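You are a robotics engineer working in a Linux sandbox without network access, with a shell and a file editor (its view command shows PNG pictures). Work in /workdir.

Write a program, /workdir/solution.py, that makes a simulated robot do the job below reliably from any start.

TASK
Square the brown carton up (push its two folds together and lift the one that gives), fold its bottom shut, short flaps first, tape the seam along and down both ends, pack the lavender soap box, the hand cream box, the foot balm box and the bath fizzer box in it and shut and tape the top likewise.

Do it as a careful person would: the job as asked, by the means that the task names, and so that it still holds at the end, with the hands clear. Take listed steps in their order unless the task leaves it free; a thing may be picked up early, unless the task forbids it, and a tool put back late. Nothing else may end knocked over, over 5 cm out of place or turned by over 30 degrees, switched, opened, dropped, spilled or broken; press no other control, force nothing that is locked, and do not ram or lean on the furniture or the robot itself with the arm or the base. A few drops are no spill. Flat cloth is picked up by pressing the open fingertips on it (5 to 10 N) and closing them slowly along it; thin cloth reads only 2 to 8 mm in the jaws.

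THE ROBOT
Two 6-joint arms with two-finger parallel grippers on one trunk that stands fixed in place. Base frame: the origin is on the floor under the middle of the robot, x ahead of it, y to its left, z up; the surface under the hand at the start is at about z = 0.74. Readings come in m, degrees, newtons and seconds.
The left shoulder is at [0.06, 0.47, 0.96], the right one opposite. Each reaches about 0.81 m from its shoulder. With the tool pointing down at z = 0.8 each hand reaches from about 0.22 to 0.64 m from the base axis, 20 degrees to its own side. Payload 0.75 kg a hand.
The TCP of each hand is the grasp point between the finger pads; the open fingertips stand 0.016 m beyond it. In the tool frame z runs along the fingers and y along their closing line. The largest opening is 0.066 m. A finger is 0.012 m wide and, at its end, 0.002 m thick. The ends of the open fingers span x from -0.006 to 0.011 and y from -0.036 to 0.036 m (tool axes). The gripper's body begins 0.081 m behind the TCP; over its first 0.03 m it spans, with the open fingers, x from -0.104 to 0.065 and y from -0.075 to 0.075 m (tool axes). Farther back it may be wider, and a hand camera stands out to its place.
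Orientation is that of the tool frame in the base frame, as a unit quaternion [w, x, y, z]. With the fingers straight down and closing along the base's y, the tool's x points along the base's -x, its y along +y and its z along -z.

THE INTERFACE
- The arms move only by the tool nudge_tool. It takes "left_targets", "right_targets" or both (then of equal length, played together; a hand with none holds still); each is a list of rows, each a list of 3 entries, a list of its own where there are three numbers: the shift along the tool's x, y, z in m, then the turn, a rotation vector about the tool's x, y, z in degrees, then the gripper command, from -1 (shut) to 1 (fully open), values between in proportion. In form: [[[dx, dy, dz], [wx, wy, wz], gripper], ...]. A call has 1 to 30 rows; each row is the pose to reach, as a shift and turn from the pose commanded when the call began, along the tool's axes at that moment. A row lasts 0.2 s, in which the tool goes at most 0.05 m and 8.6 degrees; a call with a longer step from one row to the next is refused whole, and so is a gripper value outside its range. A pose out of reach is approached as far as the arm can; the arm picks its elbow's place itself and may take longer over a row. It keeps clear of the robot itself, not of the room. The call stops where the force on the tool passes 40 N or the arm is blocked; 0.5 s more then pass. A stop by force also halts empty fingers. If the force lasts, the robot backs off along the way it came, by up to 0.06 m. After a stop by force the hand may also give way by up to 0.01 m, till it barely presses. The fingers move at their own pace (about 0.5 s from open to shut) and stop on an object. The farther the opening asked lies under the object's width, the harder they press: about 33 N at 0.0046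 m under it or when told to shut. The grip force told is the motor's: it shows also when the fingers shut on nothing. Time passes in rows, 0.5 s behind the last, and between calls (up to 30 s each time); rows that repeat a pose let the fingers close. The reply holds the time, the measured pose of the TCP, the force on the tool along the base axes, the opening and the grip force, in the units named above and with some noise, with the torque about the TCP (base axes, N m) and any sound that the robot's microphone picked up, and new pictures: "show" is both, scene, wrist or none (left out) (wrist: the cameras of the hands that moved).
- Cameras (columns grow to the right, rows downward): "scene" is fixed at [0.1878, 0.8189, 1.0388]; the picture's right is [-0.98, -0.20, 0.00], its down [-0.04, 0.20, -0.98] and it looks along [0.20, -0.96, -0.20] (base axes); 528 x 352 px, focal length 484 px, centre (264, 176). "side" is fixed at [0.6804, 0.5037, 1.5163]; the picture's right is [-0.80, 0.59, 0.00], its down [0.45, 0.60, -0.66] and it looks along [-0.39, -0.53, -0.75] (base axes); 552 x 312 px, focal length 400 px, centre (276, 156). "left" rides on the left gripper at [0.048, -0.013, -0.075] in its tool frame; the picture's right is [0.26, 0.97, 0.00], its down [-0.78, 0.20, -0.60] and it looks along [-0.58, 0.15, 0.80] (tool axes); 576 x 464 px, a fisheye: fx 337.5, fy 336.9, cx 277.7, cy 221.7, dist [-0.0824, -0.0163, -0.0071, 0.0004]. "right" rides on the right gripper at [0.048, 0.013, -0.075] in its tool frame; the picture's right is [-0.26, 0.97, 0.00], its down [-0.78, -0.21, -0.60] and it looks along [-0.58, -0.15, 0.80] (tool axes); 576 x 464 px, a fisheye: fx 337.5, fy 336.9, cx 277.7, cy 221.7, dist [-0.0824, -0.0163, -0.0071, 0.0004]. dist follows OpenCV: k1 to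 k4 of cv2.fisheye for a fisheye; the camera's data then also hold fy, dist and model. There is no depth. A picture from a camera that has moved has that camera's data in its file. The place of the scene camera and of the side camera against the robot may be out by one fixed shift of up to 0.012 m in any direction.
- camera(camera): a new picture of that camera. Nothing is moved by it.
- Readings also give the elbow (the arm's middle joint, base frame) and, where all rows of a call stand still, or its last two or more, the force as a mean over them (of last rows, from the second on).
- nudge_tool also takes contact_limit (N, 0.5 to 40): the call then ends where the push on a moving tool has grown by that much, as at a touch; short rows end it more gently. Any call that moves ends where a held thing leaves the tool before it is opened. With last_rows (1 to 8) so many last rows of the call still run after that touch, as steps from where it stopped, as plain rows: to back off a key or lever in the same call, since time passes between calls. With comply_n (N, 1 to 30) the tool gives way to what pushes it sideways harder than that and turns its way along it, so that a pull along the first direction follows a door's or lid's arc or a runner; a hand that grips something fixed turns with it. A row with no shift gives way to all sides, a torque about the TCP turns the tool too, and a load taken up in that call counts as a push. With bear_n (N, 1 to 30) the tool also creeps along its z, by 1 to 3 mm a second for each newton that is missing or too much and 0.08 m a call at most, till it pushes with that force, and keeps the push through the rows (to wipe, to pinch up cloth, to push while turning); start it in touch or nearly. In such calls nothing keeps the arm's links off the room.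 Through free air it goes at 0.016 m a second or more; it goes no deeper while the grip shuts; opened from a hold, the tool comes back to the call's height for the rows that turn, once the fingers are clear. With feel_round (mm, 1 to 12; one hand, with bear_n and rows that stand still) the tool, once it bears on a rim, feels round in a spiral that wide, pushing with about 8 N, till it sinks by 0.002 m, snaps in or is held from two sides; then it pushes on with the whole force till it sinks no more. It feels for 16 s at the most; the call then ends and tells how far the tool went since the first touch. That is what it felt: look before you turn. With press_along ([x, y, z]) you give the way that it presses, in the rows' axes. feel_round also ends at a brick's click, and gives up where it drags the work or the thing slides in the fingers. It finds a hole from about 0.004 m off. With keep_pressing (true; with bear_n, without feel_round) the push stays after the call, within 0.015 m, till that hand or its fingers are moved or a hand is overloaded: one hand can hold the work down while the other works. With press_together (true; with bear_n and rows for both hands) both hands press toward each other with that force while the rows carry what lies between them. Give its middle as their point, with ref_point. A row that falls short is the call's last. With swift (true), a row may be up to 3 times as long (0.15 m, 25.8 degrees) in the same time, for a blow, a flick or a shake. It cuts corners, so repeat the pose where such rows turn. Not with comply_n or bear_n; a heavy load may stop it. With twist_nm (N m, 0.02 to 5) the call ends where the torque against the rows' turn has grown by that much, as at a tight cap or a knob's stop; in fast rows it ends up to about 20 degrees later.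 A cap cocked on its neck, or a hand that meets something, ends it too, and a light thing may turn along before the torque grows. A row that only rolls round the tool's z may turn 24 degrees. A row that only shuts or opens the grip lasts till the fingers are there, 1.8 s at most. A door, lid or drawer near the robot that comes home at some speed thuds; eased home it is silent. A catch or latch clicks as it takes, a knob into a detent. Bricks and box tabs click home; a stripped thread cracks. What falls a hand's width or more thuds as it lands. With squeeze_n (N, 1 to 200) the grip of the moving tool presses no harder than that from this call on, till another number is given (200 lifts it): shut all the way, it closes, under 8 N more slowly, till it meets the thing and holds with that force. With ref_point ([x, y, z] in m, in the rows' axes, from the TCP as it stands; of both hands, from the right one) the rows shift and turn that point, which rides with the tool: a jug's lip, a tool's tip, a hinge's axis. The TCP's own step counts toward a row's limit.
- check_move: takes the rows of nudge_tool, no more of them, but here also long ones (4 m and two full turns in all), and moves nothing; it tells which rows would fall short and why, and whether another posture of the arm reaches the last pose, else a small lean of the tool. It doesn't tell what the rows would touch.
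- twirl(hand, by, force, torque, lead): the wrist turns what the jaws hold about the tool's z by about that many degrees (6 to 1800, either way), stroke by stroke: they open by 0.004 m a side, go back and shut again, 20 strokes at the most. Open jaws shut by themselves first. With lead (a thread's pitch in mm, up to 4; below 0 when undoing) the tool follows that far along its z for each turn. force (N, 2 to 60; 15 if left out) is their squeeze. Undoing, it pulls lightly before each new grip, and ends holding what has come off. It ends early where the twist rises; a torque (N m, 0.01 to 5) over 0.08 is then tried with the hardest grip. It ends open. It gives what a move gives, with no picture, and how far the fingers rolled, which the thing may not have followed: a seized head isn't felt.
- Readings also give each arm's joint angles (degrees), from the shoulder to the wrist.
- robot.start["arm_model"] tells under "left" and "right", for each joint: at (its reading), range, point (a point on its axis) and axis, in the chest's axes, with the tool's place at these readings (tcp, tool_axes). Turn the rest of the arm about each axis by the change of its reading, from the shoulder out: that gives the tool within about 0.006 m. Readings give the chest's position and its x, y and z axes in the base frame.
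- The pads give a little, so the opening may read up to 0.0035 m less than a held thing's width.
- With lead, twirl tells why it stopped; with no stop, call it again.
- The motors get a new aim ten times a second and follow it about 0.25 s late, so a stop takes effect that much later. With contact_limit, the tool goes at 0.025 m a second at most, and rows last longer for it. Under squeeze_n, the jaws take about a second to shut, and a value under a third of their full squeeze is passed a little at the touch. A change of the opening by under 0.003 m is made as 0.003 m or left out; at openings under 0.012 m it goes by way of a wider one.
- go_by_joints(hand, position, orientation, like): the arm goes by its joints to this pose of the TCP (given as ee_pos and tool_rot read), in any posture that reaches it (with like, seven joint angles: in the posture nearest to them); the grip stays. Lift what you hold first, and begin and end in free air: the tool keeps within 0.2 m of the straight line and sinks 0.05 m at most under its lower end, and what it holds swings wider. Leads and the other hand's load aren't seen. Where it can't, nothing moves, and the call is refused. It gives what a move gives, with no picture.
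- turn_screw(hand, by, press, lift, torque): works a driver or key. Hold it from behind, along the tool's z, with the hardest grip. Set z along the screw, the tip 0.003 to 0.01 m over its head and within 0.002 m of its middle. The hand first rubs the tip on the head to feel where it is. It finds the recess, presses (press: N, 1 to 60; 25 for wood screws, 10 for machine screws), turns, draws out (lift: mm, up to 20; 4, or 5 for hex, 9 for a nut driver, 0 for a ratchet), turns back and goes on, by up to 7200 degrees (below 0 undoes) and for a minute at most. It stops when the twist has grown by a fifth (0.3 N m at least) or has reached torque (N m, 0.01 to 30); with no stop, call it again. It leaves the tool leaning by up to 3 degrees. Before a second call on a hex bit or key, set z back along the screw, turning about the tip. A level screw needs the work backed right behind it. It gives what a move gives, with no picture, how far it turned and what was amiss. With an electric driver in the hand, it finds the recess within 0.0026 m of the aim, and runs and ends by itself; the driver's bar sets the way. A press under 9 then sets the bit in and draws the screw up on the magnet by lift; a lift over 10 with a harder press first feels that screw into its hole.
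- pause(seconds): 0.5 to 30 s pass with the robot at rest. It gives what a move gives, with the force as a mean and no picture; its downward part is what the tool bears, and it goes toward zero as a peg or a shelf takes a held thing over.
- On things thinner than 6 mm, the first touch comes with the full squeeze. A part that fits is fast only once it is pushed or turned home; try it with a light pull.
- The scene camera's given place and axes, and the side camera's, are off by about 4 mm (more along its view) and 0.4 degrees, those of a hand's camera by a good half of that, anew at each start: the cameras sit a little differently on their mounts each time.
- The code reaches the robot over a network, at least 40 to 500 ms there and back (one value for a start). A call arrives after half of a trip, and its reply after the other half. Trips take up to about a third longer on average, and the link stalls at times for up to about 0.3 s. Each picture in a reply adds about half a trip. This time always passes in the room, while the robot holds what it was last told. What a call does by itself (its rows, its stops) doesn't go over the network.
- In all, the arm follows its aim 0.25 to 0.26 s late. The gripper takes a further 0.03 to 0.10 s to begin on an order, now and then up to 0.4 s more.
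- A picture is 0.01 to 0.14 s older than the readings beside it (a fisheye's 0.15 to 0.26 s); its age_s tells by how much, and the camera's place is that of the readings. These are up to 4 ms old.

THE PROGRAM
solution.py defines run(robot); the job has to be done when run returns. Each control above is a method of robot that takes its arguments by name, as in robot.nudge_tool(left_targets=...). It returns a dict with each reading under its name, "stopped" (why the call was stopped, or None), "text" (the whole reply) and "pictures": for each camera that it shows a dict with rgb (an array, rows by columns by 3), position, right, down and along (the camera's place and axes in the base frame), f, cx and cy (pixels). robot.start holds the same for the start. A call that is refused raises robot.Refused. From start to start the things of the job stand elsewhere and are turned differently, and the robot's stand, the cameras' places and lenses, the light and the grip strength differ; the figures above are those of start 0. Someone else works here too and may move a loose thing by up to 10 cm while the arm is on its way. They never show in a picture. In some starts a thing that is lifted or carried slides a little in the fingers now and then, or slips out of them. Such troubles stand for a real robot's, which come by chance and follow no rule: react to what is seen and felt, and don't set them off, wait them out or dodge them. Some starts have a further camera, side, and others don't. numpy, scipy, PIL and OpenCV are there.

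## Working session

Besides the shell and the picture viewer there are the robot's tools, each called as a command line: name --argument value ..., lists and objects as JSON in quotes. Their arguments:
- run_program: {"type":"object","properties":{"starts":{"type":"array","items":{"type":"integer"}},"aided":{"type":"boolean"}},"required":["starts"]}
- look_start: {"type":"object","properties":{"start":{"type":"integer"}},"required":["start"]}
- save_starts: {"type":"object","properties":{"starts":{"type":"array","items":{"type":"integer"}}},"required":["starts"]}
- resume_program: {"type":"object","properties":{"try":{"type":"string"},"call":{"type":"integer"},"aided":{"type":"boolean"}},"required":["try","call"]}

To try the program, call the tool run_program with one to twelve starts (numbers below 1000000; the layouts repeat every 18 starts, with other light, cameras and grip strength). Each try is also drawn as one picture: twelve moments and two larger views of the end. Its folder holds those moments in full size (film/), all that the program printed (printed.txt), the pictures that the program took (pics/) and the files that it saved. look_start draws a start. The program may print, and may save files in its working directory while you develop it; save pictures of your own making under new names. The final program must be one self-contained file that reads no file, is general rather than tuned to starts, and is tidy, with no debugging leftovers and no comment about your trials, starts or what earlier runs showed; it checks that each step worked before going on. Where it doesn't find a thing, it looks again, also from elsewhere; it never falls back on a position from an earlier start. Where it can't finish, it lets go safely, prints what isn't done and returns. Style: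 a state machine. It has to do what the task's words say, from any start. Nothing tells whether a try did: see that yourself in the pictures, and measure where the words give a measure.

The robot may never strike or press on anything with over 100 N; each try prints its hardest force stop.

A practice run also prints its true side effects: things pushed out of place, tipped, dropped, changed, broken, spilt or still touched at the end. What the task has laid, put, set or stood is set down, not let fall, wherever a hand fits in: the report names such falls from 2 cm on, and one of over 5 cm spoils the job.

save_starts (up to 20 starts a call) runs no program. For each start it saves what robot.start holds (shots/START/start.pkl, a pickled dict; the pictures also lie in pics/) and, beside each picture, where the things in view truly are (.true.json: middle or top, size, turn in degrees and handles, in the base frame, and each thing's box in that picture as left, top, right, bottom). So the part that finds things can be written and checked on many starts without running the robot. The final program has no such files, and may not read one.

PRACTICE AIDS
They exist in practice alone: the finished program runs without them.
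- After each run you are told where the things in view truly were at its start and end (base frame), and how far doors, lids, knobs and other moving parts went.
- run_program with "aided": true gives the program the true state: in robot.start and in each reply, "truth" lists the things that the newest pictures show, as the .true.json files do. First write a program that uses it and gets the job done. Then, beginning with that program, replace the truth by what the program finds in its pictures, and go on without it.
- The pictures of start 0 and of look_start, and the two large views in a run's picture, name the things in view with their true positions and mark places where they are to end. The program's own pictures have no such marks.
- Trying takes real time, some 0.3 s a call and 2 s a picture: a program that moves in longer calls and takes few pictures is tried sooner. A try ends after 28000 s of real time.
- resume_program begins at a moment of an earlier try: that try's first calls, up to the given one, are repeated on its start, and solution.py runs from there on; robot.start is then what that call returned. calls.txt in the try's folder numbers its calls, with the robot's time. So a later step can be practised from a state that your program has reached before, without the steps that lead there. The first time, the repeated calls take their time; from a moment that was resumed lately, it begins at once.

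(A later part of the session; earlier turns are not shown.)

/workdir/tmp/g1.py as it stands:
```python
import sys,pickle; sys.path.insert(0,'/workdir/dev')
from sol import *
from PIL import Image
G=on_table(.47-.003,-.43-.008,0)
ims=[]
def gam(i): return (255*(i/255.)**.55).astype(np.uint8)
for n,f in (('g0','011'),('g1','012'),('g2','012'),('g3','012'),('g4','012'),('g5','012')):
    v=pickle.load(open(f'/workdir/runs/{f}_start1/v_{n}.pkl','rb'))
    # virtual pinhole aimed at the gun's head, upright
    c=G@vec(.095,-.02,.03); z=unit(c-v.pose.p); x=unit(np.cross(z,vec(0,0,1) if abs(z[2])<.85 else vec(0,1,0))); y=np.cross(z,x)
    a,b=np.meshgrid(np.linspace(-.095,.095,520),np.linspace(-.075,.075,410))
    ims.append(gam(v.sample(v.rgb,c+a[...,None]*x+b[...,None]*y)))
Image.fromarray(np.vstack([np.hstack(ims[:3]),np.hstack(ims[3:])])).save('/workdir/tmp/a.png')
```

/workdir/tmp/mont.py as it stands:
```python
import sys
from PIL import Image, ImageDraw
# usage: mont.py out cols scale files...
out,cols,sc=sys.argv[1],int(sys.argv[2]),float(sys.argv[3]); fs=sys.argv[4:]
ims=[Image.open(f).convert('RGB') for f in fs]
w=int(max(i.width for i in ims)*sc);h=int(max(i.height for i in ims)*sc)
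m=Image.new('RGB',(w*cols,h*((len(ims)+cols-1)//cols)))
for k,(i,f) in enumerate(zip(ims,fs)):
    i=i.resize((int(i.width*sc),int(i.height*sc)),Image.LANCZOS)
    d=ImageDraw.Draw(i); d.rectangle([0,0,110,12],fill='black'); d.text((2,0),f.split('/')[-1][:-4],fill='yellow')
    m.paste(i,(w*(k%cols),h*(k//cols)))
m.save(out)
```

```bash
cd /workdir; cat src/30_camera.py; cat src/60_carton.py; cat src/50_views.py
```

```text
# ----------------------------------------------------------------- cameras

MAT_COLOUR = vec(105, 130, 118)
FINGER_CORNERS = np.array([(-0.003, 0, 0.016), (0.009, 0, 0.016), (0.009, 0.003, 0.016), (-0.003, 0.003, 0.016),
                           (-0.024, 0.001, -0.05), (0.032, 0.003, -0.045), (0.032, 0.025, -0.045), (-0.024, 0.025, -0.05),
                           (0.02, 0.025, -0.07), (-0.017, 0.025, -0.075), (-0.017, 0.005, -0.075)])


def camera_pose(picture):
    axes = np.array([picture["right"], picture["down"], picture["along"]]).T
    return Pose(picture["position"], Rotation.from_matrix(axes).as_matrix())


def true_camera(hand, joints, mount, errors):
    """A hand camera's place, from the joints as read and the arm's errors."""
    tool = forward(hand, joints + errors[:6]).shifted(errors[6:9])
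    return tool @ Pose(mount.p + errors[9:12], from_rotvec(errors[12:15]) @ mount.R)


class View:
    """A picture from a hand's fisheye camera, with the place it was taken from."""

    def __init__(self, picture, arm):
        self.focal, self.centre = vec(picture["f"], picture["fy"]), vec(picture["cx"], picture["cy"])
        self.dist = np.array(picture["dist"], float)
        self.hand, self.joints, self.mount = arm.hand, arm.read_joints(), arm.read_pose().inv() @ camera_pose(picture)
        self.pose = true_camera(arm.hand, self.joints, self.mount, arm.errors)
        self.rgb = np.asarray(picture["rgb"])
        self.clear = self.unobstructed(arm.width)
        self.gains = arm.gains = self.white_balance(arm.gains)

    def bend(self, angle):
        t = np.minimum(angle, 1.25) ** 2
        k = self.dist
        return 1 + t * (k[0] + t * (k[1] + t * (k[2] + t * k[3])))

    def project(self, points, pose=None):
        q = (pose or self.pose).inv() @ points
        radius = np.hypot(q[..., 0], q[..., 1]) + 1e-12
        angle = np.arctan2(radius, q[..., 2])
        return self.centre + self.focal * q[..., :2] * (angle * self.bend(angle) / radius)[..., None]

    def unobstructed(self, opening):
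        """1 where the picture shows the room, 0 on the fingers and outside the lens's circle."""
        mask = np.zeros(self.rgb.shape[:2], np.uint8)
        cv2.circle(mask, tuple(int(v) for v in self.centre), 305, 1, -1)
        for side in (-1, 1):
            corners = (FINGER_CORNERS + (0, opening / 2, 0)) * (1, side, 1)
            hull = cv2.convexHull(self.project(corners, self.mount).astype(np.int32))
            cv2.fillConvexPoly(mask, hull, 0)
            cv2.polylines(mask, [hull], True, 0, 26)
        mask[:2] = mask[-2:] = mask[:, :2] = mask[:, -2:] = 0
        return mask

    def white_balance(self, gains):
        """Gains that give the green table top its usual colour; the given ones where too little of it shows."""
        pixels = cv2.blur(self.rgb, (3, 3))[::3, ::3][self.clear[::3, ::3] > 0].astype(float)
        (r, g, b), total = pixels.T, pixels.sum(1) + 30
        green = (np.abs((g - r) / total - 0.08) < 0.05) & (np.abs((g - b) / total - 0.02) < 0.05) & (total > 170)
        return MAT_COLOUR / np.median(pixels[green], axis=0) if green.sum() > 1500 else gains

    def colours(self):
        return cv2.GaussianBlur(self.rgb.astype(np.float32), (0, 0), 0.8) * self.gains.astype(np.float32)

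    def evidence(self, test):
        """A picture of how well each pixel passes a colour test, from -1 to 1; 0 where the room is hidden."""
        colours = self.colours()
        r, g, b = (colours / (colours.sum(2, keepdims=True) + 30)).transpose(2, 0, 1)
        return np.clip(test(r, g, b), -1, 1).astype(np.float32) * self.clear

    def sample(self, image, points, pose=None):
        """An image's values at a grid of points in the room."""
        pixels = self.project(points, pose).astype(np.float32)
        return cv2.remap(image, pixels[..., 0], pixels[..., 1], cv2.INTER_LINEAR)

    def shows(self, pixels):
        return map_coordinates(self.clear, [pixels[..., 1], pixels[..., 0]], order=0) > 0


def is_mat(r, g, b):
    return np.minimum(g - r - 0.032, 0.16 - (g - r)) / 0.03


def is_surely_mat(r, g, b):
    return np.minimum(is_mat(r, g, b), (g - b + 0.005) / 0.015)


def is_not_mat(r, g, b):
    return -is_mat(r, g, b)


def is_card(r, g, b):
    return np.minimum((2 * r - g - b - 0.05) / 0.13, (g - b - 0.02) / 0.04)


def is_red(r, g, b):
    return np.minimum((r - 2 * g + b - 0.08) / 0.1, (r - b - 0.06) / 0.06)


def is_tape(r, g, b):
    return np.minimum((r - b - 0.25) / 0.1, (g - b - 0.05) / 0.05)


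def is_grey(r, g, b):
    return np.minimum(is_not_mat(r, g, b), np.minimum(0.05 - (r - b), r + g + b - 0.88) / 0.03)


# ---------------------------------------------------------------- outlines

def plan_grid(frame, reach, step, height):
    """Points of a level square grid in a frame; rows follow y, columns x."""
    axis = np.arange(-round(reach / step), round(reach / step) + 1) * step
    x, y = np.meshgrid(axis, axis)
    return frame @ np.stack([x, y, np.full_like(x, height)], -1)


def match_plan(evidence, grid, parts, yaws):
    """Where on the table convex parts, seen from above, best fit evidence laid out on a grid. Returns (place, score)."""
    step = grid[0, 1, 0] - grid[0, 0, 0]
    half = int(np.linalg.norm(np.vstack(parts)[:, :2], axis=1).max() / step) + 6
    best = (None, -np.inf)
    for yaw in yaws:
        inside = np.zeros((2 * half + 1,) * 2, np.uint8)
        for part in parts:
            corners = 8 * (half + (part @ rot_z(yaw).T)[:, :2] / step)
            cv2.fillConvexPoly(inside, cv2.convexHull(np.round(corners).astype(np.int32)), 1, shift=3)
        band = np.ones((9, 9), np.uint8)
        kernel = 2.0 * inside - 0.5 * cv2.erode(inside, band) - cv2.dilate(inside, band)
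        score = cv2.filter2D(evidence, -1, kernel / np.abs(kernel).sum(), borderType=cv2.BORDER_CONSTANT)
        if score.max() > best[1]:
            best = (on_table(*grid[np.unravel_index(score.argmax(), score.shape)][:2], yaw), score.max())
    return best


def find_edges(view, image, pixels, normal, span, least, colours=None):
    """The strongest fall of an image along each normal, within span pixels, and which of them are clear edges.

    With colours given, an edge is put where they change fastest within that fall."""
    steps = np.arange(-span - 2, span + 2.01, 0.5)
    lines = pixels[:, None] + steps[None, :, None] * normal[:, None]
    if len(pixels) == 0:
        return pixels, np.zeros(0, bool)
    values, seen = cv2.remap(image, lines.astype(np.float32), None, cv2.INTER_LINEAR), view.shows(lines)
    reach = 2 if colours is None else 6
    fall = (values[:, 6 - reach:len(steps) - 6 - reach] - values[:, 6 + reach:len(steps) - 6 + reach])
    fall *= seen[:, :-12] & seen[:, 12:]
    sharpness = fall
    if colours is not None:
        tints = cv2.remap(colours, lines.astype(np.float32), None, cv2.INTER_LINEAR)
        sharpness = np.linalg.norm(tints[:, 4:-8] - tints[:, 8:-4], axis=2) * np.clip(fall / least - 0.5, 0, 1)
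    best = (sharpness * (1 - 0.3 * np.abs(steps[6:-6]) / span)).argmax(1)
    inner, rows = np.clip(best, 1, fall.shape[1] - 2), np.arange(len(pixels))
    a, b, c = (sharpness[rows, inner + k] for k in (-1, 0, 1))
    offset = steps[inner + 6] + 0.5 * np.clip(0.5 * (a - c) / np.minimum(a - 2 * b + c, -1e-6), -1, 1)
    return pixels + offset[:, None] * normal, (best == inner) & (fall[rows, inner] > least)


def outline(view, parts):
    """Points on the outline of convex parts in a view, as weights of their corners, with their pixels and normals."""
    corners = np.vstack(parts)
    ahead = unit(corners.mean(0) - view.pose.p)
    across = unit(np.cross(view.pose.R[:, 1], ahead))
    local = (corners - view.pose.p) @ np.array([across, np.cross(ahead, across), ahead]).T
    flat = local[:, :2] / np.maximum(local[:, 2:], 0.005)
    firsts = np.cumsum([0] + [len(part) for part in parts])
    hulls = [a + cv2.convexHull(flat[a:b].astype(np.float32), returnPoints=False).ravel() for a, b in zip(firsts, firsts[1:])]
    sides = [(hull, np.roll(hull, -1), unit((flat[np.roll(hull, -1)] - flat[hull])[:, ::-1] * (1, -1) + 1e-12)) for hull in hulls]
    ends, shares = [], []
    for i, j, outward in (side for hull in sides for side in zip(*hull)):
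        count = int(np.linalg.norm(corners[j] - corners[i]) / 0.006 + 0.7)
        t = (np.arange(count)[:, None] + 0.5) / max(count, 1)
        between = local[i] + t * (local[j] - local[i])
        beside = between[:, :2] / np.maximum(between[:, 2:], 0.005) + 0.008 * outward
        free = np.all([((beside[:, None] - flat[a]) * n).sum(2).max(1) > 0 for a, _, n in sides], axis=0)
        ends += [(i, j)] * free.sum()
        shares += list(t[free])
    first, last = np.eye(len(corners))[np.reshape(ends, (-1, 2)).astype(int).T]
    weights = first + np.reshape(shares, (-1, 1)) * (last - first)
    pixels = view.project(weights @ corners)
    normal = unit(view.project((weights + 0.01 * (last - first)) @ corners) - pixels)[:, ::-1] * (1, -1)
    seen = view.shows(pixels)
    return weights[seen], pixels[seen], normal[seen]


def fit_outline(views, test, model, spread, crisp=True, spans=(22, 14, 9, 5, 4, 3)):
    """Fit model(x), a list of convex parts, to the edges of a colour. x starts at 0 and is expected within `spread`.

    Returns x, the share of the outline in view that lies on an edge, and the number of its points in view."""
    images, x = [(view.evidence(test), view.colours() if crisp else None) for view in views], np.zeros(len(spread))

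    def offsets(x):
        corners = np.vstack(model(x * spread))
        return np.concatenate([((view.project(weights @ corners) - found) * normal).sum(1) for view, weights, found, normal in edges])

    def misfit(x):
        scaled = 4 * offsets(x) / span
        return np.r_[span / 4 * np.sign(scaled) * np.sqrt(np.log1p(scaled ** 2)), x]

    for span in spans:
        edges, count = [], 0
        for view, (image, colours) in zip(views, images):
            weights, pixels, normal = outline(view, model(x * spread))
            found, used = find_edges(view, image, pixels, normal, span, 0.45, colours)
            edges.append((view, weights[used], found[used], normal[used]))
            count += len(pixels)
        x = least_squares(misfit, x, max_nfev=10).x
    fits = (np.abs(offsets(x)) < 2).sum()
    return x * spread, fits / max(count, 1), count


# ------------------------------------------------------ the squared carton
# Its frame, the rim, lies in the middle of the opening that is worked on: z points out of it, x along the length.
# Flaps 0 and 2 are the long ones, at +y and -y; 1 and 3 the short ones, at -x and +x. Their angles grow inward.

BODY, FLOOR = vec(0.1035, 0.0735, 0.101), -0.0955
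ON_FLAPS, ON_BOTTOM = 0.1715, 0.1045  # from the rim to the carton's other end


class Carton:
    def __init__(self, rim, depth, angles=(0, 0, 0, 0), skew=0.0):
        self.rim, self.depth, self.angles, self.skew = rim, depth, np.array(angles, float), skew

    def at(self, rim):
        return Carton(rim, self.depth, self.angles)

    def facing(self, yaw):
        """The same carton, its frame turned half round if that is nearer to a yaw."""
        if abs(wrap(self.rim.yaw - yaw)) <= 90:
            return self
        return Carton(self.rim @ Pose(R=rot_z(180)), self.depth, np.roll(self.angles, 2))

    def stands(self):
        return self.rim.R[2, 2] > 0.5

    def skewed(self, skew):
        """The lying carton with its walls at another angle."""
        return Carton(self.rim @ lying(self.skew).inv() @ lying(skew), self.depth, skew=skew)

    def turnings(self):
        """How the carton with its taped bottom up may stand once it has been turned over, or part of the way."""
        return [Carton(standing(self.rim, ON_BOTTOM), ON_BOTTOM)] + [Carton(flipped(self, a, 0), ON_FLAPS, [90] * 4) for a in (90, 0)]

    def mishaps(self, taped):
        """The other ways in which the carton may stand after a step that was left unfinished."""
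        if taped and self.depth == ON_FLAPS:
            return self.at(flipped(self, 0 if self.stands() else -90, 0)).turnings()
        if not self.stands():
            return [self.skewed(skew) for skew in (0, 28, 57)] + [Carton(standing(self.rim, ON_FLAPS), ON_FLAPS)]
        return [Carton(self.rim, self.depth, (long, short) * 2) for long, short in ((-70, 0), (0, 0), (-60, 80), (0, 80), (45, 90), (90, 90))]

    def hinge(self, k):
        """A flap's frame in the rim's: x along its hinge, z toward its edge, y out of its outer face."""
        return Pose(R=rot_z(90 * k)) @ Pose((0, LENGTH / 2, -BOARD) if k % 2 else (0, WIDTH / 2, 0), rot_x(self.angles[k]))

    def pieces(self):
        """The long walls, the end walls and the flaps, each as a frame in the rim's and two corners."""
        return ([(Pose(), (-LENGTH / 2, -BODY[1], -self.depth), (LENGTH / 2, BODY[1], 0)),
                 (Pose(), (-BODY[0], -WIDTH / 2, BOARD - self.depth), (BODY[0], WIDTH / 2, -BOARD))]
                + [(self.hinge(k), (-half, 0, 0), (half, BOARD, FLAP)) for k, half in enumerate((0.097, 0.067) * 2)])

    def parts(self):
        c, s = cos_sin(self.skew)
        sheared = self.rim @ Pose((0, (c - 1) * BODY[1], 0), np.array([[1, s, 0], [0, c, 0], [0, 0, 1]]))
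        return [sheared @ (frame @ corners_of(low, high)) for frame, low, high in self.pieces()]

    def points(self):
        return self.rim @ np.vstack([frame @ block_points(low, high, 0.04) for frame, low, high in self.pieces()])

    def blocks(self):
        return [Block(self.rim @ frame, low, high) for frame, low, high in self.pieces()]

    def fit(self, views, skew=3.0):
        """The carton near this one that best fits the views, the share of its outline that does, and that outline's length."""
        def varied(x):
            return Carton(moved(self.rim, *x[:3]), self.depth, np.minimum(self.angles + x[4:], (91, 170) * 2), self.skew + x[3])

        spread = vec(0.015, 0.015, 6, skew, 10, 10, 10, 10)
        x, share, count = fit_outline(views, is_card, lambda x: varied(x).parts(), spread)
        return varied(x), share - 0.08 * np.maximum(np.abs(x / spread)[3:] - 2, 0).sum(), count

    def search(self, views, skew=3.0):
        """Like fit, for a carton that may stand anywhere near by: tried where it would show all over as card."""
        middle = self.rim @ vec(0, 0, -self.depth / 2)
        points = 0.95 * (self.points() - middle)
        shifts = np.array(list(product(np.arange(-0.156, 0.16, 0.012), np.arange(-0.156, 0.16, 0.012), [0])))
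        images = [cv2.blur(view.evidence(is_card), (7, 7)) for view in views]
        places = []
        for turn in range(-90, 90, 10):
            grid = middle + shifts[:, None] + points @ rot_z(turn).T
            scores = sum(view.sample(image, grid) for view, image in zip(views, images)).mean(1)
            places.append((scores.max(), Pose(middle + shifts[scores.argmax()], rot_z(turn)) @ Pose(-middle) @ self.rim))
        places.sort(key=lambda place: -place[0])
        fits = [Carton(rim, self.depth, self.angles, self.skew).fit(views, skew) for rim in [self.rim] + [rim for _, rim in places[:3]]]
        return max(fits, key=lambda fit: fit[1])

    def pinch(self, k, lean, roll, bend):
        """The tool pose, in the rim's frame, that holds a flap by its edge and bends it a little."""
        return self.hinge(k) @ Pose(R=rot_x(bend)) @ Pose((0, BOARD / 2, FLAP - 0.011), aim(0, lean, roll))


def shows_tape(views, rim):
    """Whether a band runs along the seam that is yellower than the card on both its sides, or that glares."""
    for view, middle in product(views, np.arange(-0.018, 0.019, 0.003)):
        grid = rim @ np.array([[(x, middle + y, BOARD) for x in np.linspace(-0.085, 0.085, 30)] for y in (-0.035, -0.015, 0.015, 0.035)])
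        red, _, blue = view.sample(view.colours(), grid).transpose(2, 0, 1)
        a, b, c, d = (red - blue) / (red + blue + 20)
        contrast = np.sqrt(np.maximum((b - a) * (c - d), 0)) - 2 * np.abs(a - d)
        if np.percentile(contrast * view.shows(view.project(grid)).all(0), 75) > 0.04:
            return True
    return False


def lying(skew):
    """The bottom's rim in the frame of the flat carton, when that has been opened to within so much of square."""
    return Pose((BODY[1] * cos_sin(skew)[1], -BODY[2] / 2, BODY[1]), rot_x(90))


def half_open(flat):
    """The carton as it springs back after its walls have been lifted upright once."""
    return Carton(flat @ lying(57), ON_FLAPS, skew=57)


def standing(place, depth):
    """The rim of a carton that stands at a place on the table."""
    return Pose((*place.p[:2], TABLE + depth), rot_z(place.yaw))


def tumbled(carton, axle, R, lift):
    """The rim of a carton that is turned about a point of its own, which stays over its place, just off the table."""
    rim = placed(axle, R, carton.rim @ axle)
    return rim.shifted(0, 0, TABLE + lift - np.vstack(carton.at(rim).parts())[:, 2].min())


# ------------------------------------------------------------- calibration
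# An arm's 15 errors: six joint offsets, a shift of its base, and a shift and a turn of its camera on the hand.

ERROR_SPREAD = vec(0.6, 0.6, 0.6, 4, 4, 4, 0.015, 0.015, 0.015, 0.003, 0.003, 0.003, 0.3, 0.3, 0.3)
USUAL_POSTURE = {"left": vec(-50, 25, 85, 0, 70, -50), "right": vec(35, 20, 95, 0, 65, 35)}

# One look at a thing of known shape: the camera's pose in the thing's frame, and a name for the place it lay in.
Sighting = namedtuple("Sighting", "hand joints mount camera place")


def viewing_postures(space, points, distances, count, share=0.62):
    """Postures, drawn at random, from which a hand's camera sees at least a share of these points."""
    arm, lens, found = space.arm, space.arm.lens, []
    middle = (points.min(0) + points.max(0)) / 2
    for _ in range(9000):
        R = aim(RANDOM.uniform(-180, 180), RANDOM.uniform(0, 80), RANDOM.uniform(-180, 180))
        sight = R @ lens.mount.R @ unit(vec(RANDOM.uniform(-0.1, 0.1), RANDOM.uniform(-0.3, 0.05), 1))
        pose = placed(lens.mount.p, R, middle - sight * RANDOM.uniform(*distances))
        q = arm.solve(pose) if sight[2] < -0.6 else None
        if q is None or q[2] < 35 or not 20 < q[4] < 112 or abs(q[3]) > 85:
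            continue
        if lens.shows(lens.project(points, pose @ lens.mount)).mean() >= share and space.room(q) > 0.03:
            found.append(q)
            if len(found) == count:
                break
    return found


def telling_tour(space, postures, count):
    """Those of the postures that tell most about the arm's errors, in an order that can be travelled."""
    arm = space.arm

    def slopes(q):
        exact = true_camera(arm.hand, q, arm.lens.mount, np.zeros(15))
        off = [true_camera(arm.hand, q, arm.lens.mount, e) @ exact.inv() for e in 0.01 * np.diag(ERROR_SPREAD)]
        middle = exact @ vec(0, 0, 0.27)
        return 100 * np.array([np.r_[(o @ middle - middle) / 0.0008, to_rotvec(o.R) / 0.2] for o in off])

    gains = [s @ s.T for s in map(slopes, postures)]
    known, last, tour = np.eye(15), arm.q, []
    for _ in range(count):
        worth = [np.linalg.slogdet(known + g)[1] - np.abs(q - last).max() / 300 for g, q in zip(gains, postures)]
        best = next((i for i in np.argsort(worth)[::-1] if not tour or space.passable(last, postures[i], (0, 0))), None)
        if best is None:
            break
        known, last = known + gains.pop(best), postures.pop(best)
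        tour.append(last)
    return tour


def fit_errors(sightings):
    """Both arms' errors by hand, the places by name, and each sighting's misfit."""
    first = {s.place: true_camera(*s[:3], np.zeros(15)) @ s.camera.inv() for s in sightings}
    aims = [s.camera @ vec(0, 0, 0.27) for s in sightings]

    def unpack(x):
        errors = {hand: x[15 * i:15 * i + 15] * ERROR_SPREAD for i, hand in enumerate(HANDS)}
        return errors, {name: on_table(*x[30 + 3 * i:33 + 3 * i] * (0.01, 0.01, 1)) for i, name in enumerate(first)}

    def misfit(x):
        (errors, places), rows = unpack(x), []
        for s, point in zip(sightings, aims):
            off = places[s.place].inv() @ true_camera(*s[:3], errors[s.hand]) @ s.camera.inv()
            rows += [(off @ point - point) / 0.0008, to_rotvec(off.R) / 0.2]
        for hand, q in USUAL_POSTURE.items():
            rows.append((forward(hand, q + errors[hand][:6]).p + errors[hand][6:9] - forward(hand, q).p) / 0.005)
        return np.concatenate(rows + [x[:30]])

    x = np.r_[np.zeros(30), np.ravel([(*100 * place.p[:2], place.yaw) for place in first.values()])]
    for loss in ("linear", "soft_l1"):
        x = least_squares(misfit, x, loss=loss, f_scale=2.0, max_nfev=8).x
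    return *unpack(x), np.linalg.norm(misfit(x)[:6 * len(sightings)].reshape(-1, 6), axis=1)


def explain(sightings):
    """Fit the errors; where they don't fit, allow for a thing having been moved between two sightings.

    Returns the sightings, with a new name for such a thing's earlier place, and the fit."""
    best = sightings, fit_errors(sightings)
    if best[1][2].max() > 12:
        seen = [best[1][1][s.place].inv() @ true_camera(*s[:3], best[1][0][s.hand]) @ s.camera.inv() for s in sightings]
        jumps = [(a.place == b.place) * np.dot(p.gap(q), (1, 0.002))
                 for a, b, p, q in zip(sightings, sightings[1:], seen, seen[1:])]
        for cut in np.argsort(jumps)[::-1][:3]:
            name = sightings[cut].place
            other = [s._replace(place=f"{name} before {cut}") if i <= cut and s.place == name else s
                     for i, s in enumerate(sightings)]
            fit = fit_errors(other)
            if np.minimum(fit[2], 20).sum() < 0.75 * np.minimum(best[1][2], 20).sum():
                best = other, fit
    return best
```

```bash
cd /workdir; cat dev/lab.py dev/g1.py dev/cfg.py; cat tmp/pv.py
```

```text
"""dev harness: call counting, truth log, snapshots for resume_program"""
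import pickle, builtins, os, time
import numpy as np
import sol
from sol import *
from PIL import Image
np.set_printoptions(precision=3,suppress=True,linewidth=170)
def log(*a):
    with open('log.txt','a') as f: builtins.print(*a,file=f)
def say(*a):
    import sys,traceback
    log('>>',*a); e=sys.exc_info()[1]
    if e is not None and not isinstance(e,Trouble): log('BUG',traceback.format_exc())
class Tap:
    def __init__(s,robot):
        s._r=robot; s.start=robot.start; s.Refused=robot.Refused; s.n=0; s.truth={}; s.fresh=set(); s.last=robot.start; s.verbose=True
        s.take(robot.start)
    def take(s,r):
        if r.get('pictures') and 'truth' in r:
            s.truth.update({t['name']:t for t in r['truth']}); s.fresh={t['name'] for t in r['truth']}
        if 'right_ee_pos' in r: s.last=r
    def __getattr__(s,name):
        f=getattr(s._r,name)
        def g(**kw):
            s.n+=1
            try: r=f(**kw)
            except s.Refused as e:
                log('   REFUSED',s.n,name,e); raise
            s.take(r)
            if name!='camera' and getattr(s,'job',None) and not r.get('stopped'):
                with open('rec.txt','a') as f_:
                    for h,a in s.job.arms.items():
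                        old=a.reply; a.reply=r; qr=a.read_joints(); a.reply=old; qs=inverse(h,a.sent,qr)
                        if qs is not None: builtins.print(s.n,int(h=='right'),*np.round(np.r_[qs,qr,r[h+'_ft_force'],r[h+'_ft_torque'],a.drift,a.trim,a.q-a.errors[:6],name=='pause'],3),file=f_)
            if name!='camera':
                extra=[l for l in r['text'].split('\n') if l.strip() and not l.startswith(('time','left_','right_','chest','left joints allow','right joints allow','stops so far'))]
                if extra and s.verbose: log('   !',s.n,' | '.join(extra)[:330])
            return r
        return g
def key(r): return '/workdir/snaps/%.1f_%s.pkl'%(r['time'],'_'.join('%.3f'%x for x in list(r['right_ee_pos'])+list(r['left_ee_pos'])))
def nearest(r):
    import glob
    me=np.r_[r['time']*.002,r['right_ee_pos'],r['left_ee_pos']]
    def d(f):
        v=np.array([float(x) for x in os.path.basename(f)[:-4].split('_')]); v[0]*=.002
        return round(np.abs(v-me).max()/.0015),-os.path.getmtime(f)
    f=min(glob.glob('/workdir/snaps/*.pkl'),key=d); assert d(f)[0]<3,(f,d(f)); return f
def snap(job,label):
    tap=job.robot; job.wait(0.5); job.robot=None
    for a in job.arms.values(): a.reply={k:v for k,v in a.reply.items() if k not in('pictures','truth')}
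    pickle.dump((job,label,tap.n,tap.truth),open(key(tap.last),'wb')); job.robot=tap
    log('SNAP',label,'call',tap.n,'t',tap.last['time'])
def begin(robot):
    tap=Tap(robot); sol.print=say
    if robot.start.get('time',0)>0:
        job,label,tap.n,tr=pickle.load(open(nearest(robot.start),'rb')); tap.truth={**tr,**tap.truth}; job.robot=tap
        for a in job.arms.values(): a.reply=robot.start
        for k,v in dict(heard='',gun_home=None,failures=Counter(),to_do=[SQUARING]*(label in('survey','calibrate','take_stock','clear_tray','align_flat','sight_flat','open_flat','straighten','stand_up'))+[BOTTOM]*(job.carton is None or job.carton.depth==ON_FLAPS and label!='turn_over')+list(job.boxes or [])+[TOP,GUN_BACK,TRAY_BACK]).items(): job.__dict__.setdefault(k,v)
        for a in job.arms.values(): a.__dict__.setdefault('source',(job.gun_home or job.gun)@GUN_GRASP if job.gun else None)
        for a in job.arms.values(): a.__dict__.setdefault('unsure',False)
        pass
        if label=='pack': label='pick_box'
        if job.gun_home is None: job.gun_home=job.gun
        log('resumed',label,tap.n); tap.job=job; return job,label
    tap.job=Job(tap); return tap.job,None
def st(job,tag=''):
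    log('#%d t=%.1f %s'%(job.robot.n,job.robot.last['time'],tag),*['%s e%s %.1f° F%s w%.1f'%(h[0],np.round((a.pose.p-a.target.p)*1e3,1),a.pose.gap(a.target)[1],np.round(a.force,1),a.width*1e3) for h,a in job.arms.items()])
def pic(job,cam,name=None):
    p=job.robot.camera(camera=cam)['pictures'][cam]
    Image.fromarray(p['rgb']).save('v_%03d_%s.png'%(job.robot.n,name or cam)); return p
def carton(job,cams=('side',),tag=''):
    fr=set(); tap=job.robot
    for c in cams: pic(job,c,c+('_'+tag if tag else '')); fr|=tap.fresh
    t=tap.truth; c=t.get('brown carton',{})
    log('   carton#%d'%tap.n,tag,'' if 'brown carton' in fr else 'STALE',c.get('centre'),c.get('yaw'),c.get('tilt'),' '.join('%s=%d'%(''.join(w[0] for w in n.split()[2:]),t[n]['now']) for n in sorted(fr) if 'now' in t[n]))
def keep(view,name):
    Image.fromarray(view.rgb).save('v_%s.png'%name); pickle.dump(view,open('v_%s.pkl'%name,'wb'))
def true_flat(job):
    i=job.robot.truth['brown carton inside']
    return on_table(*i['top'][:2],i['yaw'])@Pose((0,.045,0))
def steps(job,state,until=None):
    """run the state machine with a snapshot before each state"""
    first=True
    while state is not None and state!=until:
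        if not first: snap(job,state)
        first=False; t0=time.process_time()
        state=job.step(state); log('   cpu %.1f'%(time.process_time()-t0))
    if state is not None: snap(job,state)
    return state
def truth_things(job,off=(-.003,-.008,0)):
    t=job.robot.truth; job.things={}
    for a in job.arms.values():
        if not hasattr(a,'load'): a.load=np.zeros((0,3))
    for n,x in t.items():
        if 'size' in x and 'centre' in x and 'brown' not in n:
            fr=Pose(np.array(x['centre'])+off,rot_z(x['yaw'])); h=np.array(x['size'])/2
            if 'leaflet' in n:
                job.things[n]=[Block(fr@Pose((0,-h[1],-h[2]),rot_x(-32)),(-h[0],0,0),(h[0],.2,.32))]
            else: job.things[n]=[Block(fr,-h,h)]
def truth_box(job,off=(-.003,-.008,0),cams=('scene','side'),expect=None):
    """pose of the squared carton from the truth"""
    if expect is not None and type(job.robot._r).__name__=='Fake': return expect
    seen={}
    for c in cams:
        job.robot.camera(camera=c); seen.update({n:job.robot.truth[n] for n in job.robot.fresh})
    P={n[13:] or 'front wall':np.array(x['centre'])+off for n,x in seen.items() if n.startswith('brown') and 'centre' in x}
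    M={'front wall':(0,.0717,0),'back wall':(0,-.0717,0),'left wall':(-.1017,0,0),'right wall':(.1017,0,0)}
    A=[M[n] for n in M if n in P]; B=[P[n] for n in M if n in P]
    for w in ('front','back','left','right'):
        for e,sg in (('top',1),('bottom',-1)):
            n='brown carton %s %s flap'%(w,e)
            if n in seen and 'pivot' in seen[n]:
                m=np.array(M[w+' wall']); A.append(m*(.07/.0717 if w in('front','back') else .1/.1017)+(0,0,sg*(.0505 if w in('front','back') else .047))); B.append(np.array(seen[n]['pivot'])+off)
    A,B=np.array(A),np.array(B); R=Rotation.align_vectors(B-B.mean(0),A-A.mean(0))[0].as_matrix(); box=Pose(B.mean(0)-R@A.mean(0),R)
    log('   box#%d'%job.robot.n,box.p,'yaw %.1f'%box.yaw,'up',box.R[2],'rms %.1f'%(1e3*np.std(box@A-B)),' '.join('%s=%d'%(''.join(w[0] for w in n.split()[2:]),x['now']) for n,x in sorted(seen.items()) if 'now' in x))
    return box
"""run the real states with logging; settings in dev/cfg.py"""
from lab import *
import cfg, traceback
J=None
def wrap_method(cls,name,after):
    f=getattr(cls,name)
    def g(*a,**k):
        r=f(*a,**k); after(r,*a,**k); return r
    setattr(cls,name,g)
def draw(view,parts,name):
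    im=np.ascontiguousarray(view.rgb).copy()
    for p in outline(view,parts)[1]: cv2.circle(im,(int(p[0]),int(p[1])),1,(255,0,0),-1)
    Image.fromarray(im).save(name)
def fitted(r,c,views,*a,**k):
    n=J.robot.n
    log('   fit#%d'%n,r[0].rim.p,'yaw %.1f skew %.1f'%(r[0].rim.yaw,r[0].skew),np.round(r[0].angles),'share %.2f n %d'%r[1:],'moved',np.round(1e3*(r[0].rim.p-c.rim.p)[:2]))
    if not os.path.exists('fit_%03d.pkl'%n): pickle.dump((c,views,J.robot.truth),open('fit_%03d.pkl'%n,'wb'))
    for v in views: draw(v,r[0].parts(),'f_%03d_%s.png'%(n,v.hand))
def packed(job):
    t=job.robot.truth; U=cfg.true_rim(job)
    for n in BOXES:
        if n not in job.boxes and n in t: log('   ',n,'in carton',np.round(1e3*(U.inv()@np.array(t[n]['centre'])-(0,0,FLOOR))),'yaw %.0f'%wrap(t[n]['yaw']-U.yaw),'tilt',t[n].get('tilt'))
def things(job,tag):
    tap=job.robot; cams=[c for c in ('side','scene') if c in CAMS]
    pic(job,'scene',tag); t=tap.truth; fr=tap.fresh
    if job.carton is None and job.flat is not None:
        F=true_flat(job); log('   flat true',F.p,'%.1f'%F.yaw,'est-true',np.round((job.flat.p-F.p)*1e3),'%.1f'%(job.flat.yaw-F.yaw))
    elif job.carton is not None:
        try: truth_box(job,off=(0,0,0),cams=cams)
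        except Exception as e: log('   no truth box',e)
        c=job.carton; log('   est centre',c.rim@vec(0,0,-.0505),'yaw %.1f skew %.1f'%(c.rim.yaw,c.skew),np.round(c.angles))
    if tag=='set_box' and not job.boxes: packed(job)
    if tag in ('take_stock','clear_tray','return_tray','spread_flaps','look_again'):
        g=t['grey gift tray']; log('   tray true',g['centre'],g['yaw'],'est-true',np.round((job.tray.p-g['centre'])*1e3))
        for n,p in job.boxes.items(): log('   ',n,t[n]['centre'],t[n]['yaw'],np.round((p.p-t[n]['centre'])[:2]*1e3),'%.0f'%(wrap(4*(p.yaw-t[n]['yaw']))/4))
def run(robot):
    global J,CAMS
    J,label=begin(robot); J.robot.verbose=cfg.VERBOSE
    CAMS=getattr(J,'cams',None) or list(robot.start['pictures']); J.cams=CAMS
    wrap_method(Carton,'search',fitted)
    def init(s,*a):
        Exception.__init__(s,*a); log('   TROUBLE',*a,[f.name for f in traceback.extract_stack() if 'sol.py' in f.filename][-5:]); st(J)
    Trouble.__init__=init
    if hasattr(cfg,'hook'): cfg.hook(J,globals())
    state=getattr(cfg,'FROM',None) or label or 'survey'; first=True
    try:
        while state and (first or state not in cfg.UNTIL):
            if not first: snap(J,state)
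            first=False; t0=time.process_time(); was=state
            state=J.step(state); log('   cpu %.1f'%(time.process_time()-t0))
            if was not in ('survey','fetch_gun','tape','pick_box') or state=='draw_back':
                try: things(J,was)
                except Exception as e: log('   things failed',repr(e))
        if state: snap(J,state)
    except Exception: log(traceback.format_exc())
from lab import *
VERBOSE=True
UNTIL=[]
EACH='run'
def true_rim(J):
    t=J.robot.truth; W=[np.array(t['brown carton'+w]['centre']) for w in ('',' back wall',' left wall',' right wall')]
    yaw=bearing(W[3]-W[2]); yaw+=180*(abs(wrap(yaw-J.carton.rim.yaw))>90)
    return Pose(np.mean(W,0)+(0,0,.0505),rot_z(yaw))
def gun_truth(J):
    t=J.robot.truth.get('tape gun')
    if 'tape gun' not in J.robot.fresh: return ''
    g=J.right.pose@(J.stroke.hold if getattr(J,"stroke",None) else GUN_HOLD).inv(); d=unit(np.array(t['centre'])-t['handles'][0]); m=g.R@unit(vec(.093,.018,0))
    w=np.cross(m,d); R=Rotation.from_rotvec(w).as_matrix()@g.R; U=true_rim(J)
    roller=U.inv()@(t['centre']+R@(ROLLER-(0,0,.029)))
    return 'TRUE %s rot %s th %.1f'%(np.round(1e3*roller),np.round(np.degrees(g.R.T@w)[1:],1),-np.degrees(np.arcsin((U.R.T@d)[1])))
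def tape_pics(J):
    U=J.carton.rim
    for k,(hand,pts) in enumerate((('right',block_points((-.105,-.03,-.05),(-.06,.03,0))),('right',block_points((.06,-.03,-.05),(.105,.03,0))))):
        arm=J.arms[hand]; J.grip(hand,OPEN,2); P=viewing_postures(J.space(hand),U@pts,(.16,.3),150,.9)
        sg=-1 if k==0 else 1
        q=max(P,key=lambda q:sg*unit(U.inv()@(arm.place(q)@arm.lens.mount.p)-(sg*.1,0,0))[0]); J.travel(hand,q); v=J.look(hand)
        grid=np.stack(np.meshgrid(np.arange(-.08,.08,.0005),np.arange(-.07,.21,.0005)),-1); y,s=grid[...,0],grid[...,1]
        G=np.stack([sg*np.where(s<0,.1035,.1035-s),y,np.where(s<0,s+.0035,.0035)],-1)
        im=v.sample(v.rgb,U@G).transpose(1,0,2).copy(); im[:8,::20]=(0,0,255); im[:16,140]=(255,0,0)
        Image.fromarray(np.clip(255*(im/255.)**.75,0,255).astype(np.uint8)).save('t_%03d_%s.png'%(J.robot.n,'far' if k==0 else 'near'))
def hook(J,G):
    def after(r,t,*a,**k):
        pic(J,'scene')
        log('#%d'%J.robot.n,np.round(t.aim*(1e3,1e3,1e3,1,1,1,1,1)).astype(int),'err',np.round(1e3*t.error()).astype(int),'w %.1f'%(1e3*t.arm.width),'G%.0f'%t.arm.reply['right_gripper_force'],'F',np.round(t.rim.R.T@t.arm.force).astype(int),gun_truth(J))
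    G['wrap_method'](Stroke,'follow',after)
    G['wrap_method'](Job,'return_gun',lambda *a:(J.park('left'),tape_pics(J)))
    import sol
    mh=sol.measure_hold
    def mh2(v,t):
        r=mh(v,t); Image.fromarray(v.rgb).save('h_%03d.png'%J.robot.n); log('   hold',r and round(min(np.arange(-.005,.025,.0004),key=lambda h:gun_hold(h).gap(r)[1])*1e3,1),'w %.1f'%(1e3*J.right.width)); return r
    sol.measure_hold=mh2
    sure=sol.is_sure
    def logged(place,score,expected,within):
        r=sure(place,score,expected,within)
        log('   match %.2f'%score,'gap %.0f'%(1e3*place.gap(expected)[0]) if place is not None and expected is not None else '',bool(r)); return r
    sol.is_sure=logged
"""views from a run's pics"""
import sys,re,json,copy; sys.path.insert(0,'/workdir/tmp')
from a14 import *
def snapshot(d,state,k=-1):
    m=re.findall(r'SNAP %s call (\d+) t ([\d.]+)'%state,open('/workdir/runs/%s/log.txt'%d).read())[k]; return load(m[1])
def view(j,d,name):
    p=json.load(open('/workdir/runs/%s/pics/%s.json'%(d,name))); p['rgb']=np.array(Image.open('/workdir/runs/%s/pics/%s.png'%(d,name)).convert('RGB'))
    a=copy.copy(j.arms[name.split('_')[1]]); tool=camera_pose(p)@a.lens.mount.inv()
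    q=inverse(a.hand,tool,vec(0,20,70,0,70,0))
    a.read_pose=lambda:tool; a.read_joints=lambda:q; a.reply=dict(a.reply); a.reply[a.hand+'_width']=OPEN
    return View(p,a)
def drawn(v,parts):
    im=np.ascontiguousarray(v.rgb).copy()
    for p in outline(v,parts)[1]: cv2.circle(im,(int(p[0]),int(p[1])),1,(0,0,255),-1)
    return im
```

```bash
cd /workdir; cat tmp/a36.py; cat tmp/a14.py; grep -n "check gun" -A14 runs/099_start35/log.txt | head -60; ls runs/099_start35/pics | tail -24 | tr '\n' ' '; ls runs/099_start33/pics | tail -24 | tr '\n' ' '
```

```text
import sys; sys.path.insert(0,'/workdir/tmp')
from pv import *
d='099_start35'; j=snapshot(d,'check_gun',0); print(j.gun.p,j.gun.yaw,j.gun_home.p,j.gun_home.yaw)
N=[f[:-4] for f in sorted(os.listdir('/workdir/runs/%s/pics'%d),key=lambda s:int(s.split('_')[0])) if f.endswith('right.png')][-13:]
ims=[]
for n in N[:8]:
    v=view(j,d,n); pl,sh=spot_gun(v); p2,s2=fit_gun([v],j.gun_home); print(n,pl.p,round(pl.yaw),'%.2f'%sh,'from home',p2.p,round(p2.yaw),'%.2f'%s2)
    ims.append(cv2.resize(drawn(v,[pl@p for p in GUN_SHAPE]),None,fx=.7,fy=.7))
Image.fromarray(np.vstack([np.hstack(ims[:4]),np.hstack(ims[4:8])])).save('/tmp/m.png')
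import sys,glob,pickle; sys.dont_write_bytecode=True; sys.path.insert(0,'/workdir/dev')
import lab; from lab import *
def load(t):
    f=sorted(glob.glob('/workdir/snaps/%s_*'%t),key=os.path.getmtime)[-1]; j,label,n,tr=pickle.load(open(f,'rb')); return j
if __name__=='__main__':
  for t in ('262.1','395.8'):
    j=load(t); print('flat',j.flat.p,j.flat.yaw,'ease',j.squaring_ease(j.flat))
    places = [moved(SQUARING_PLACE, x, y, yaw) for x in np.arange(-0.09, 0.12, 0.015) for y in np.arange(-0.135, 0.1, 0.015) for yaw in (0, -10, 10, -20, 20)]
    t0=time.time(); goal = easiest(by_distance(places, SQUARING_PLACE), j.squaring_ease); print('goal',goal.p,goal.yaw,j.squaring_ease(goal),time.time()-t0)
    way = slide_way(j.flat, goal, lambda place: j.clearance(place @ block_points(*FLAT_BLOCK), "carton"))
    way=[j.flat]+way
    axes = {hand: [aim(SIDE[hand] * heading, tilt, roll) for tilt in (25, 12, 35) for heading in (70, 40, 90) for roll in (180, 90, -90)] for hand in HANDS}
    def ease(hand, path):
        pressed = min(STAND.distance(pose.shifted(0, 0, -0.025) @ HAND_BODY) for pose in path)
        return pressed > 0 and min(pressed / 0.015, j.ease([(hand, hand_points(SHUT), path)], 'carton'))
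    for hand,pts in (('left',[(-.03,0),(-.05,0),(-.07,0),(-.03,-.04),(-.07,-.04),(-.07,.04)]),('right',[(.17,0),(.2,0)])):
        for p in pts: print(hand,p,j.flat@(*p,0),np.round(max(ease(hand,dragging(way,(*p,FLAT_TOP),R)) for R in axes[hand]),2))
301:>> check gun
302-   TROUBLE the tape gun does not show ['step', 'check_gun', 'take_gun', 'find_gun']
303-#819 t=1445.2  l e[  3.   -1.1 -11.9] 1.0° F[-0.4  0.1  0. ] w66.0 r e[-1.1  1.1 -7.9] 0.9° F[-6.4  1.6  1.3] w66.0
304->>   failed: the tape gun does not show
305-   cpu 2.0
306-   box#822 [ 0.371 -0.113  0.792] yaw 163.2 up [ 0.    -0.001  1.   ] rms 1.2 btf=90 bw=92 ftf=90 ltf=90 lw=87 rtf=92 rw=87
307-   est centre [ 0.373 -0.112  0.794] yaw 162.2 skew -2.1 [ 89. 111.  90.  87.]
308-SNAP draw_back call 823 t 1447.1
309->> draw back
310-   cpu 0.0
311-   box#830 [ 0.371 -0.113  0.792] yaw 163.2 up [ 0.    -0.001  1.   ] rms 1.2 btf=90 bw=92 ftf=90 ltf=90 lw=87 rtf=92 rw=87
312-   est centre [ 0.373 -0.112  0.794] yaw 162.2 skew -2.1 [ 89. 111.  90.  87.]
313-SNAP look_again call 831 t 1455.1
314->> look again
315-   fit#837 [ 0.372 -0.112  0.845] yaw 162.6 skew -3.4 [ 91. 113.  89.  87.] share 0.75 n 409 moved [-1.  0.]
--
332:>> check gun
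333-   cpu 0.6
334-   box#854 [ 0.371 -0.113  0.792] yaw 163.2 up [ 0.    -0.001  1.   ] rms 1.2 btf=90 bw=92 ftf=90 ltf=90 lw=87 rtf=92 rw=87
335-   est centre [ 0.372 -0.112  0.794] yaw 162.6 skew -3.3 [91. 85. 89. 87.]
336-SNAP return_tray call 855 t 1489.3
337->> return tray
338-   cpu 0.9
339-   box#881 [ 0.371 -0.113  0.792] yaw 163.2 up [ 0.    -0.001  1.   ] rms 1.2 btf=90 bw=92 ftf=90 ltf=90 lw=87 rtf=92 rw=87
340-   est centre [ 0.372 -0.112  0.794] yaw 162.6 skew -3.3 [91. 85. 89. 87.]
341-   tray true [0.385, 0.111, 0.746] 159.0 est-true [ 5.  2. -6.]
342-SNAP finish call 882 t 1528.4
343->> finish
344-   cpu 0.1
345-   box#887 [ 0.371 -0.114  0.792] yaw 163.3 up [-0.001  0.002  1.   ] rms 1.2 btf=90 ftf=90 ltf=90 lw=87 rtf=92
346-   est centre [ 0.372 -0.112  0.794] yaw 162.6 skew -3.3 [91. 85. 89. 87.]
896_side.json 896_side.png 897_scene.json 897_scene.png 901_left.json 901_left.png 904_left.json 904_left.png 918_left.json 918_left.png 921_left.json 921_left.png 922_scene.json 922_scene.png 923_side.json 923_side.png 924_scene.json 924_scene.png 928_scene.json 928_scene.png 929_side.json 929_side.png 930_scene.json 930_scene.png 961_right.json 961_right.png 964_right.json 964_right.png 967_right.json 967_right.png 970_right.json 970_right.png 973_right.json 973_right.png 976_right.json 976_right.png 979_right.json 979_right.png 982_right.json 982_right.png 990_right.json 990_right.png 993_right.json 993_right.png 996_right.json 996_right.png 999_right.json 999_right.png 
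```

```bash
cd /workdir; cat src/10_geometry.py | sed -n 1,120p
```

```text
import re
from collections import Counter, namedtuple
from contextlib import suppress
from itertools import islice, product

import cv2
import numpy as np
from scipy.ndimage import map_coordinates
from scipy.optimize import least_squares, minimize
from scipy.spatial import cKDTree
from scipy.spatial.transform import Rotation

TABLE = 0.74
HANDS = ("left", "right")
OTHER = {"left": "right", "right": "left"}
RANDOM = np.random.default_rng(0)


class Trouble(Exception):
    """A step did not work and cannot be put right where it stands."""


def expect(condition, otherwise):
    if not condition:
        raise Trouble(otherwise)


# ---------------------------------------------------------------- geometry

def vec(*values):
    return np.array(values, float)


def unit(v):
    return v / np.linalg.norm(v, axis=-1, keepdims=True)


def wrap(angle):
    return (angle + 180) % 360 - 180


def cos_sin(angle):
    return np.cos(np.radians(angle)), np.sin(np.radians(angle))


def rot_x(angle):
    c, s = cos_sin(angle)
    return np.array([[1, 0, 0], [0, c, -s], [0, s, c]])


def rot_y(angle):
    c, s = cos_sin(angle)
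    return np.array([[c, 0, s], [0, 1, 0], [-s, 0, c]])


def rot_z(angle):
    c, s = cos_sin(angle)
    return np.array([[c, -s, 0], [s, c, 0], [0, 0, 1]])


def from_rotvec(v):
    return Rotation.from_rotvec(v, degrees=True).as_matrix()


def to_rotvec(R):
    return Rotation.from_matrix(R).as_rotvec(degrees=True)


class Pose:
    """A rigid placement. pose @ pose composes, pose @ points maps points."""

    def __init__(self, p=(0, 0, 0), R=None):
        self.p = np.array(p, float)
        self.R = np.eye(3) if R is None else R

    def __matmul__(self, other):
        if isinstance(other, Pose):
            return Pose(self.p + self.R @ other.p, self.R @ other.R)
        return self.p + np.asarray(other, float) @ self.R.T

    def inv(self):
        return Pose(-self.R.T @ self.p, self.R.T)

    def shifted(self, *shift):
        return Pose(self.p + np.ravel(shift), self.R)

    def toward(self, other, t):
        return Pose(self.p + t * (other.p - self.p), self.R @ from_rotvec(t * to_rotvec(self.R.T @ other.R)))

    def gap(self, other):
        """Distance and angle to another pose."""
        return np.linalg.norm(other.p - self.p), np.linalg.norm(to_rotvec(self.R.T @ other.R))

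    @property
    def yaw(self):
        return bearing(self.R[:, 0])


class Touch(Pose):
    """The tool pose that brings a point of the tool to a place in a frame, where it is to push with a force."""

    def __init__(self, frame, point, R, at, force=(0, 0, 0)):
        pose = frame @ placed(point, R, at)
        super().__init__(pose.p, pose.R)
        self.point, self.at, self.force = np.array(point, float), frame @ at, frame.R @ force

    def amended(self, shift=0.0, press=0.0):
        return Touch(Pose(), self.point, self.R, self.at + shift, self.force - (0, 0, press))


def on_table(x, y, yaw):
    return Pose((x, y, TABLE), rot_z(yaw))


def moved(place, x, y, yaw):
    """A place shifted over the table and turned about itself."""
    return Pose(place.p + (x, y, 0), rot_z(yaw) @ place.R)


def bearing(v):
```

```bash
cd /workdir; ls runs/099_start33/ | grep -v '^[vf]_' | tr '\n' ' '; ls runs/099_start33/pics | grep right.png | sort -n | tail -22 | tr '\n' ' '; grep -n "tape gun" runs/099_start33/*.txt | cut -c1-260 | tail -5; python3 tmp/mont.py /tmp/m.png 3 0.7 $(ls runs/099_start33/pics/*right.png | sort -t/ -k4 -n | tail -6)
```

```text
calls.txt film film.png fit_162.pkl fit_185.pkl fit_203.pkl fit_231.pkl fit_245.pkl fit_265.pkl fit_389.pkl fit_414.pkl fit_433.pkl fit_447.pkl fit_540.pkl fit_558.pkl fit_585.pkl fit_603.pkl fit_665.pkl fit_675.pkl fit_695.pkl fit_734.pkl fit_744.pkl fit_765.pkl fit_804.pkl fit_814.pkl fit_834.pkl fit_840.pkl fit_846.pkl fit_884.pkl fit_894.pkl fit_913.pkl fit_919.pkl h_279.png h_284.png h_615.png log.txt pics printed.txt rec.txt solution.py t_374_far.png t_379_near.png 903_right.png 906_right.png 909_right.png 926_right.png 936_right.png 952_right.png 955_right.png 958_right.png 961_right.png 964_right.png 967_right.png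 970_right.png 973_right.png 976_right.png 979_right.png 982_right.png 990_right.png 993_right.png 996_right.png 999_right.png 1002_right.png 1005_right.png runs/099_start33/log.txt:336:>>   failed: the tape gun does not show
runs/099_start33/log.txt:370:   TROUBLE the tape gun does not show ['step', 'fetch_gun', 'take_gun', 'find_gun']
runs/099_start33/log.txt:372:>>   failed: the tape gun does not show
runs/099_start33/log.txt:376:   TROUBLE the tape gun does not show ['step', 'give_up', 'check_gun', 'find_gun']
runs/099_start33/log.txt:378:>> Not done: shutting and taping the top; putting the tape gun back
```

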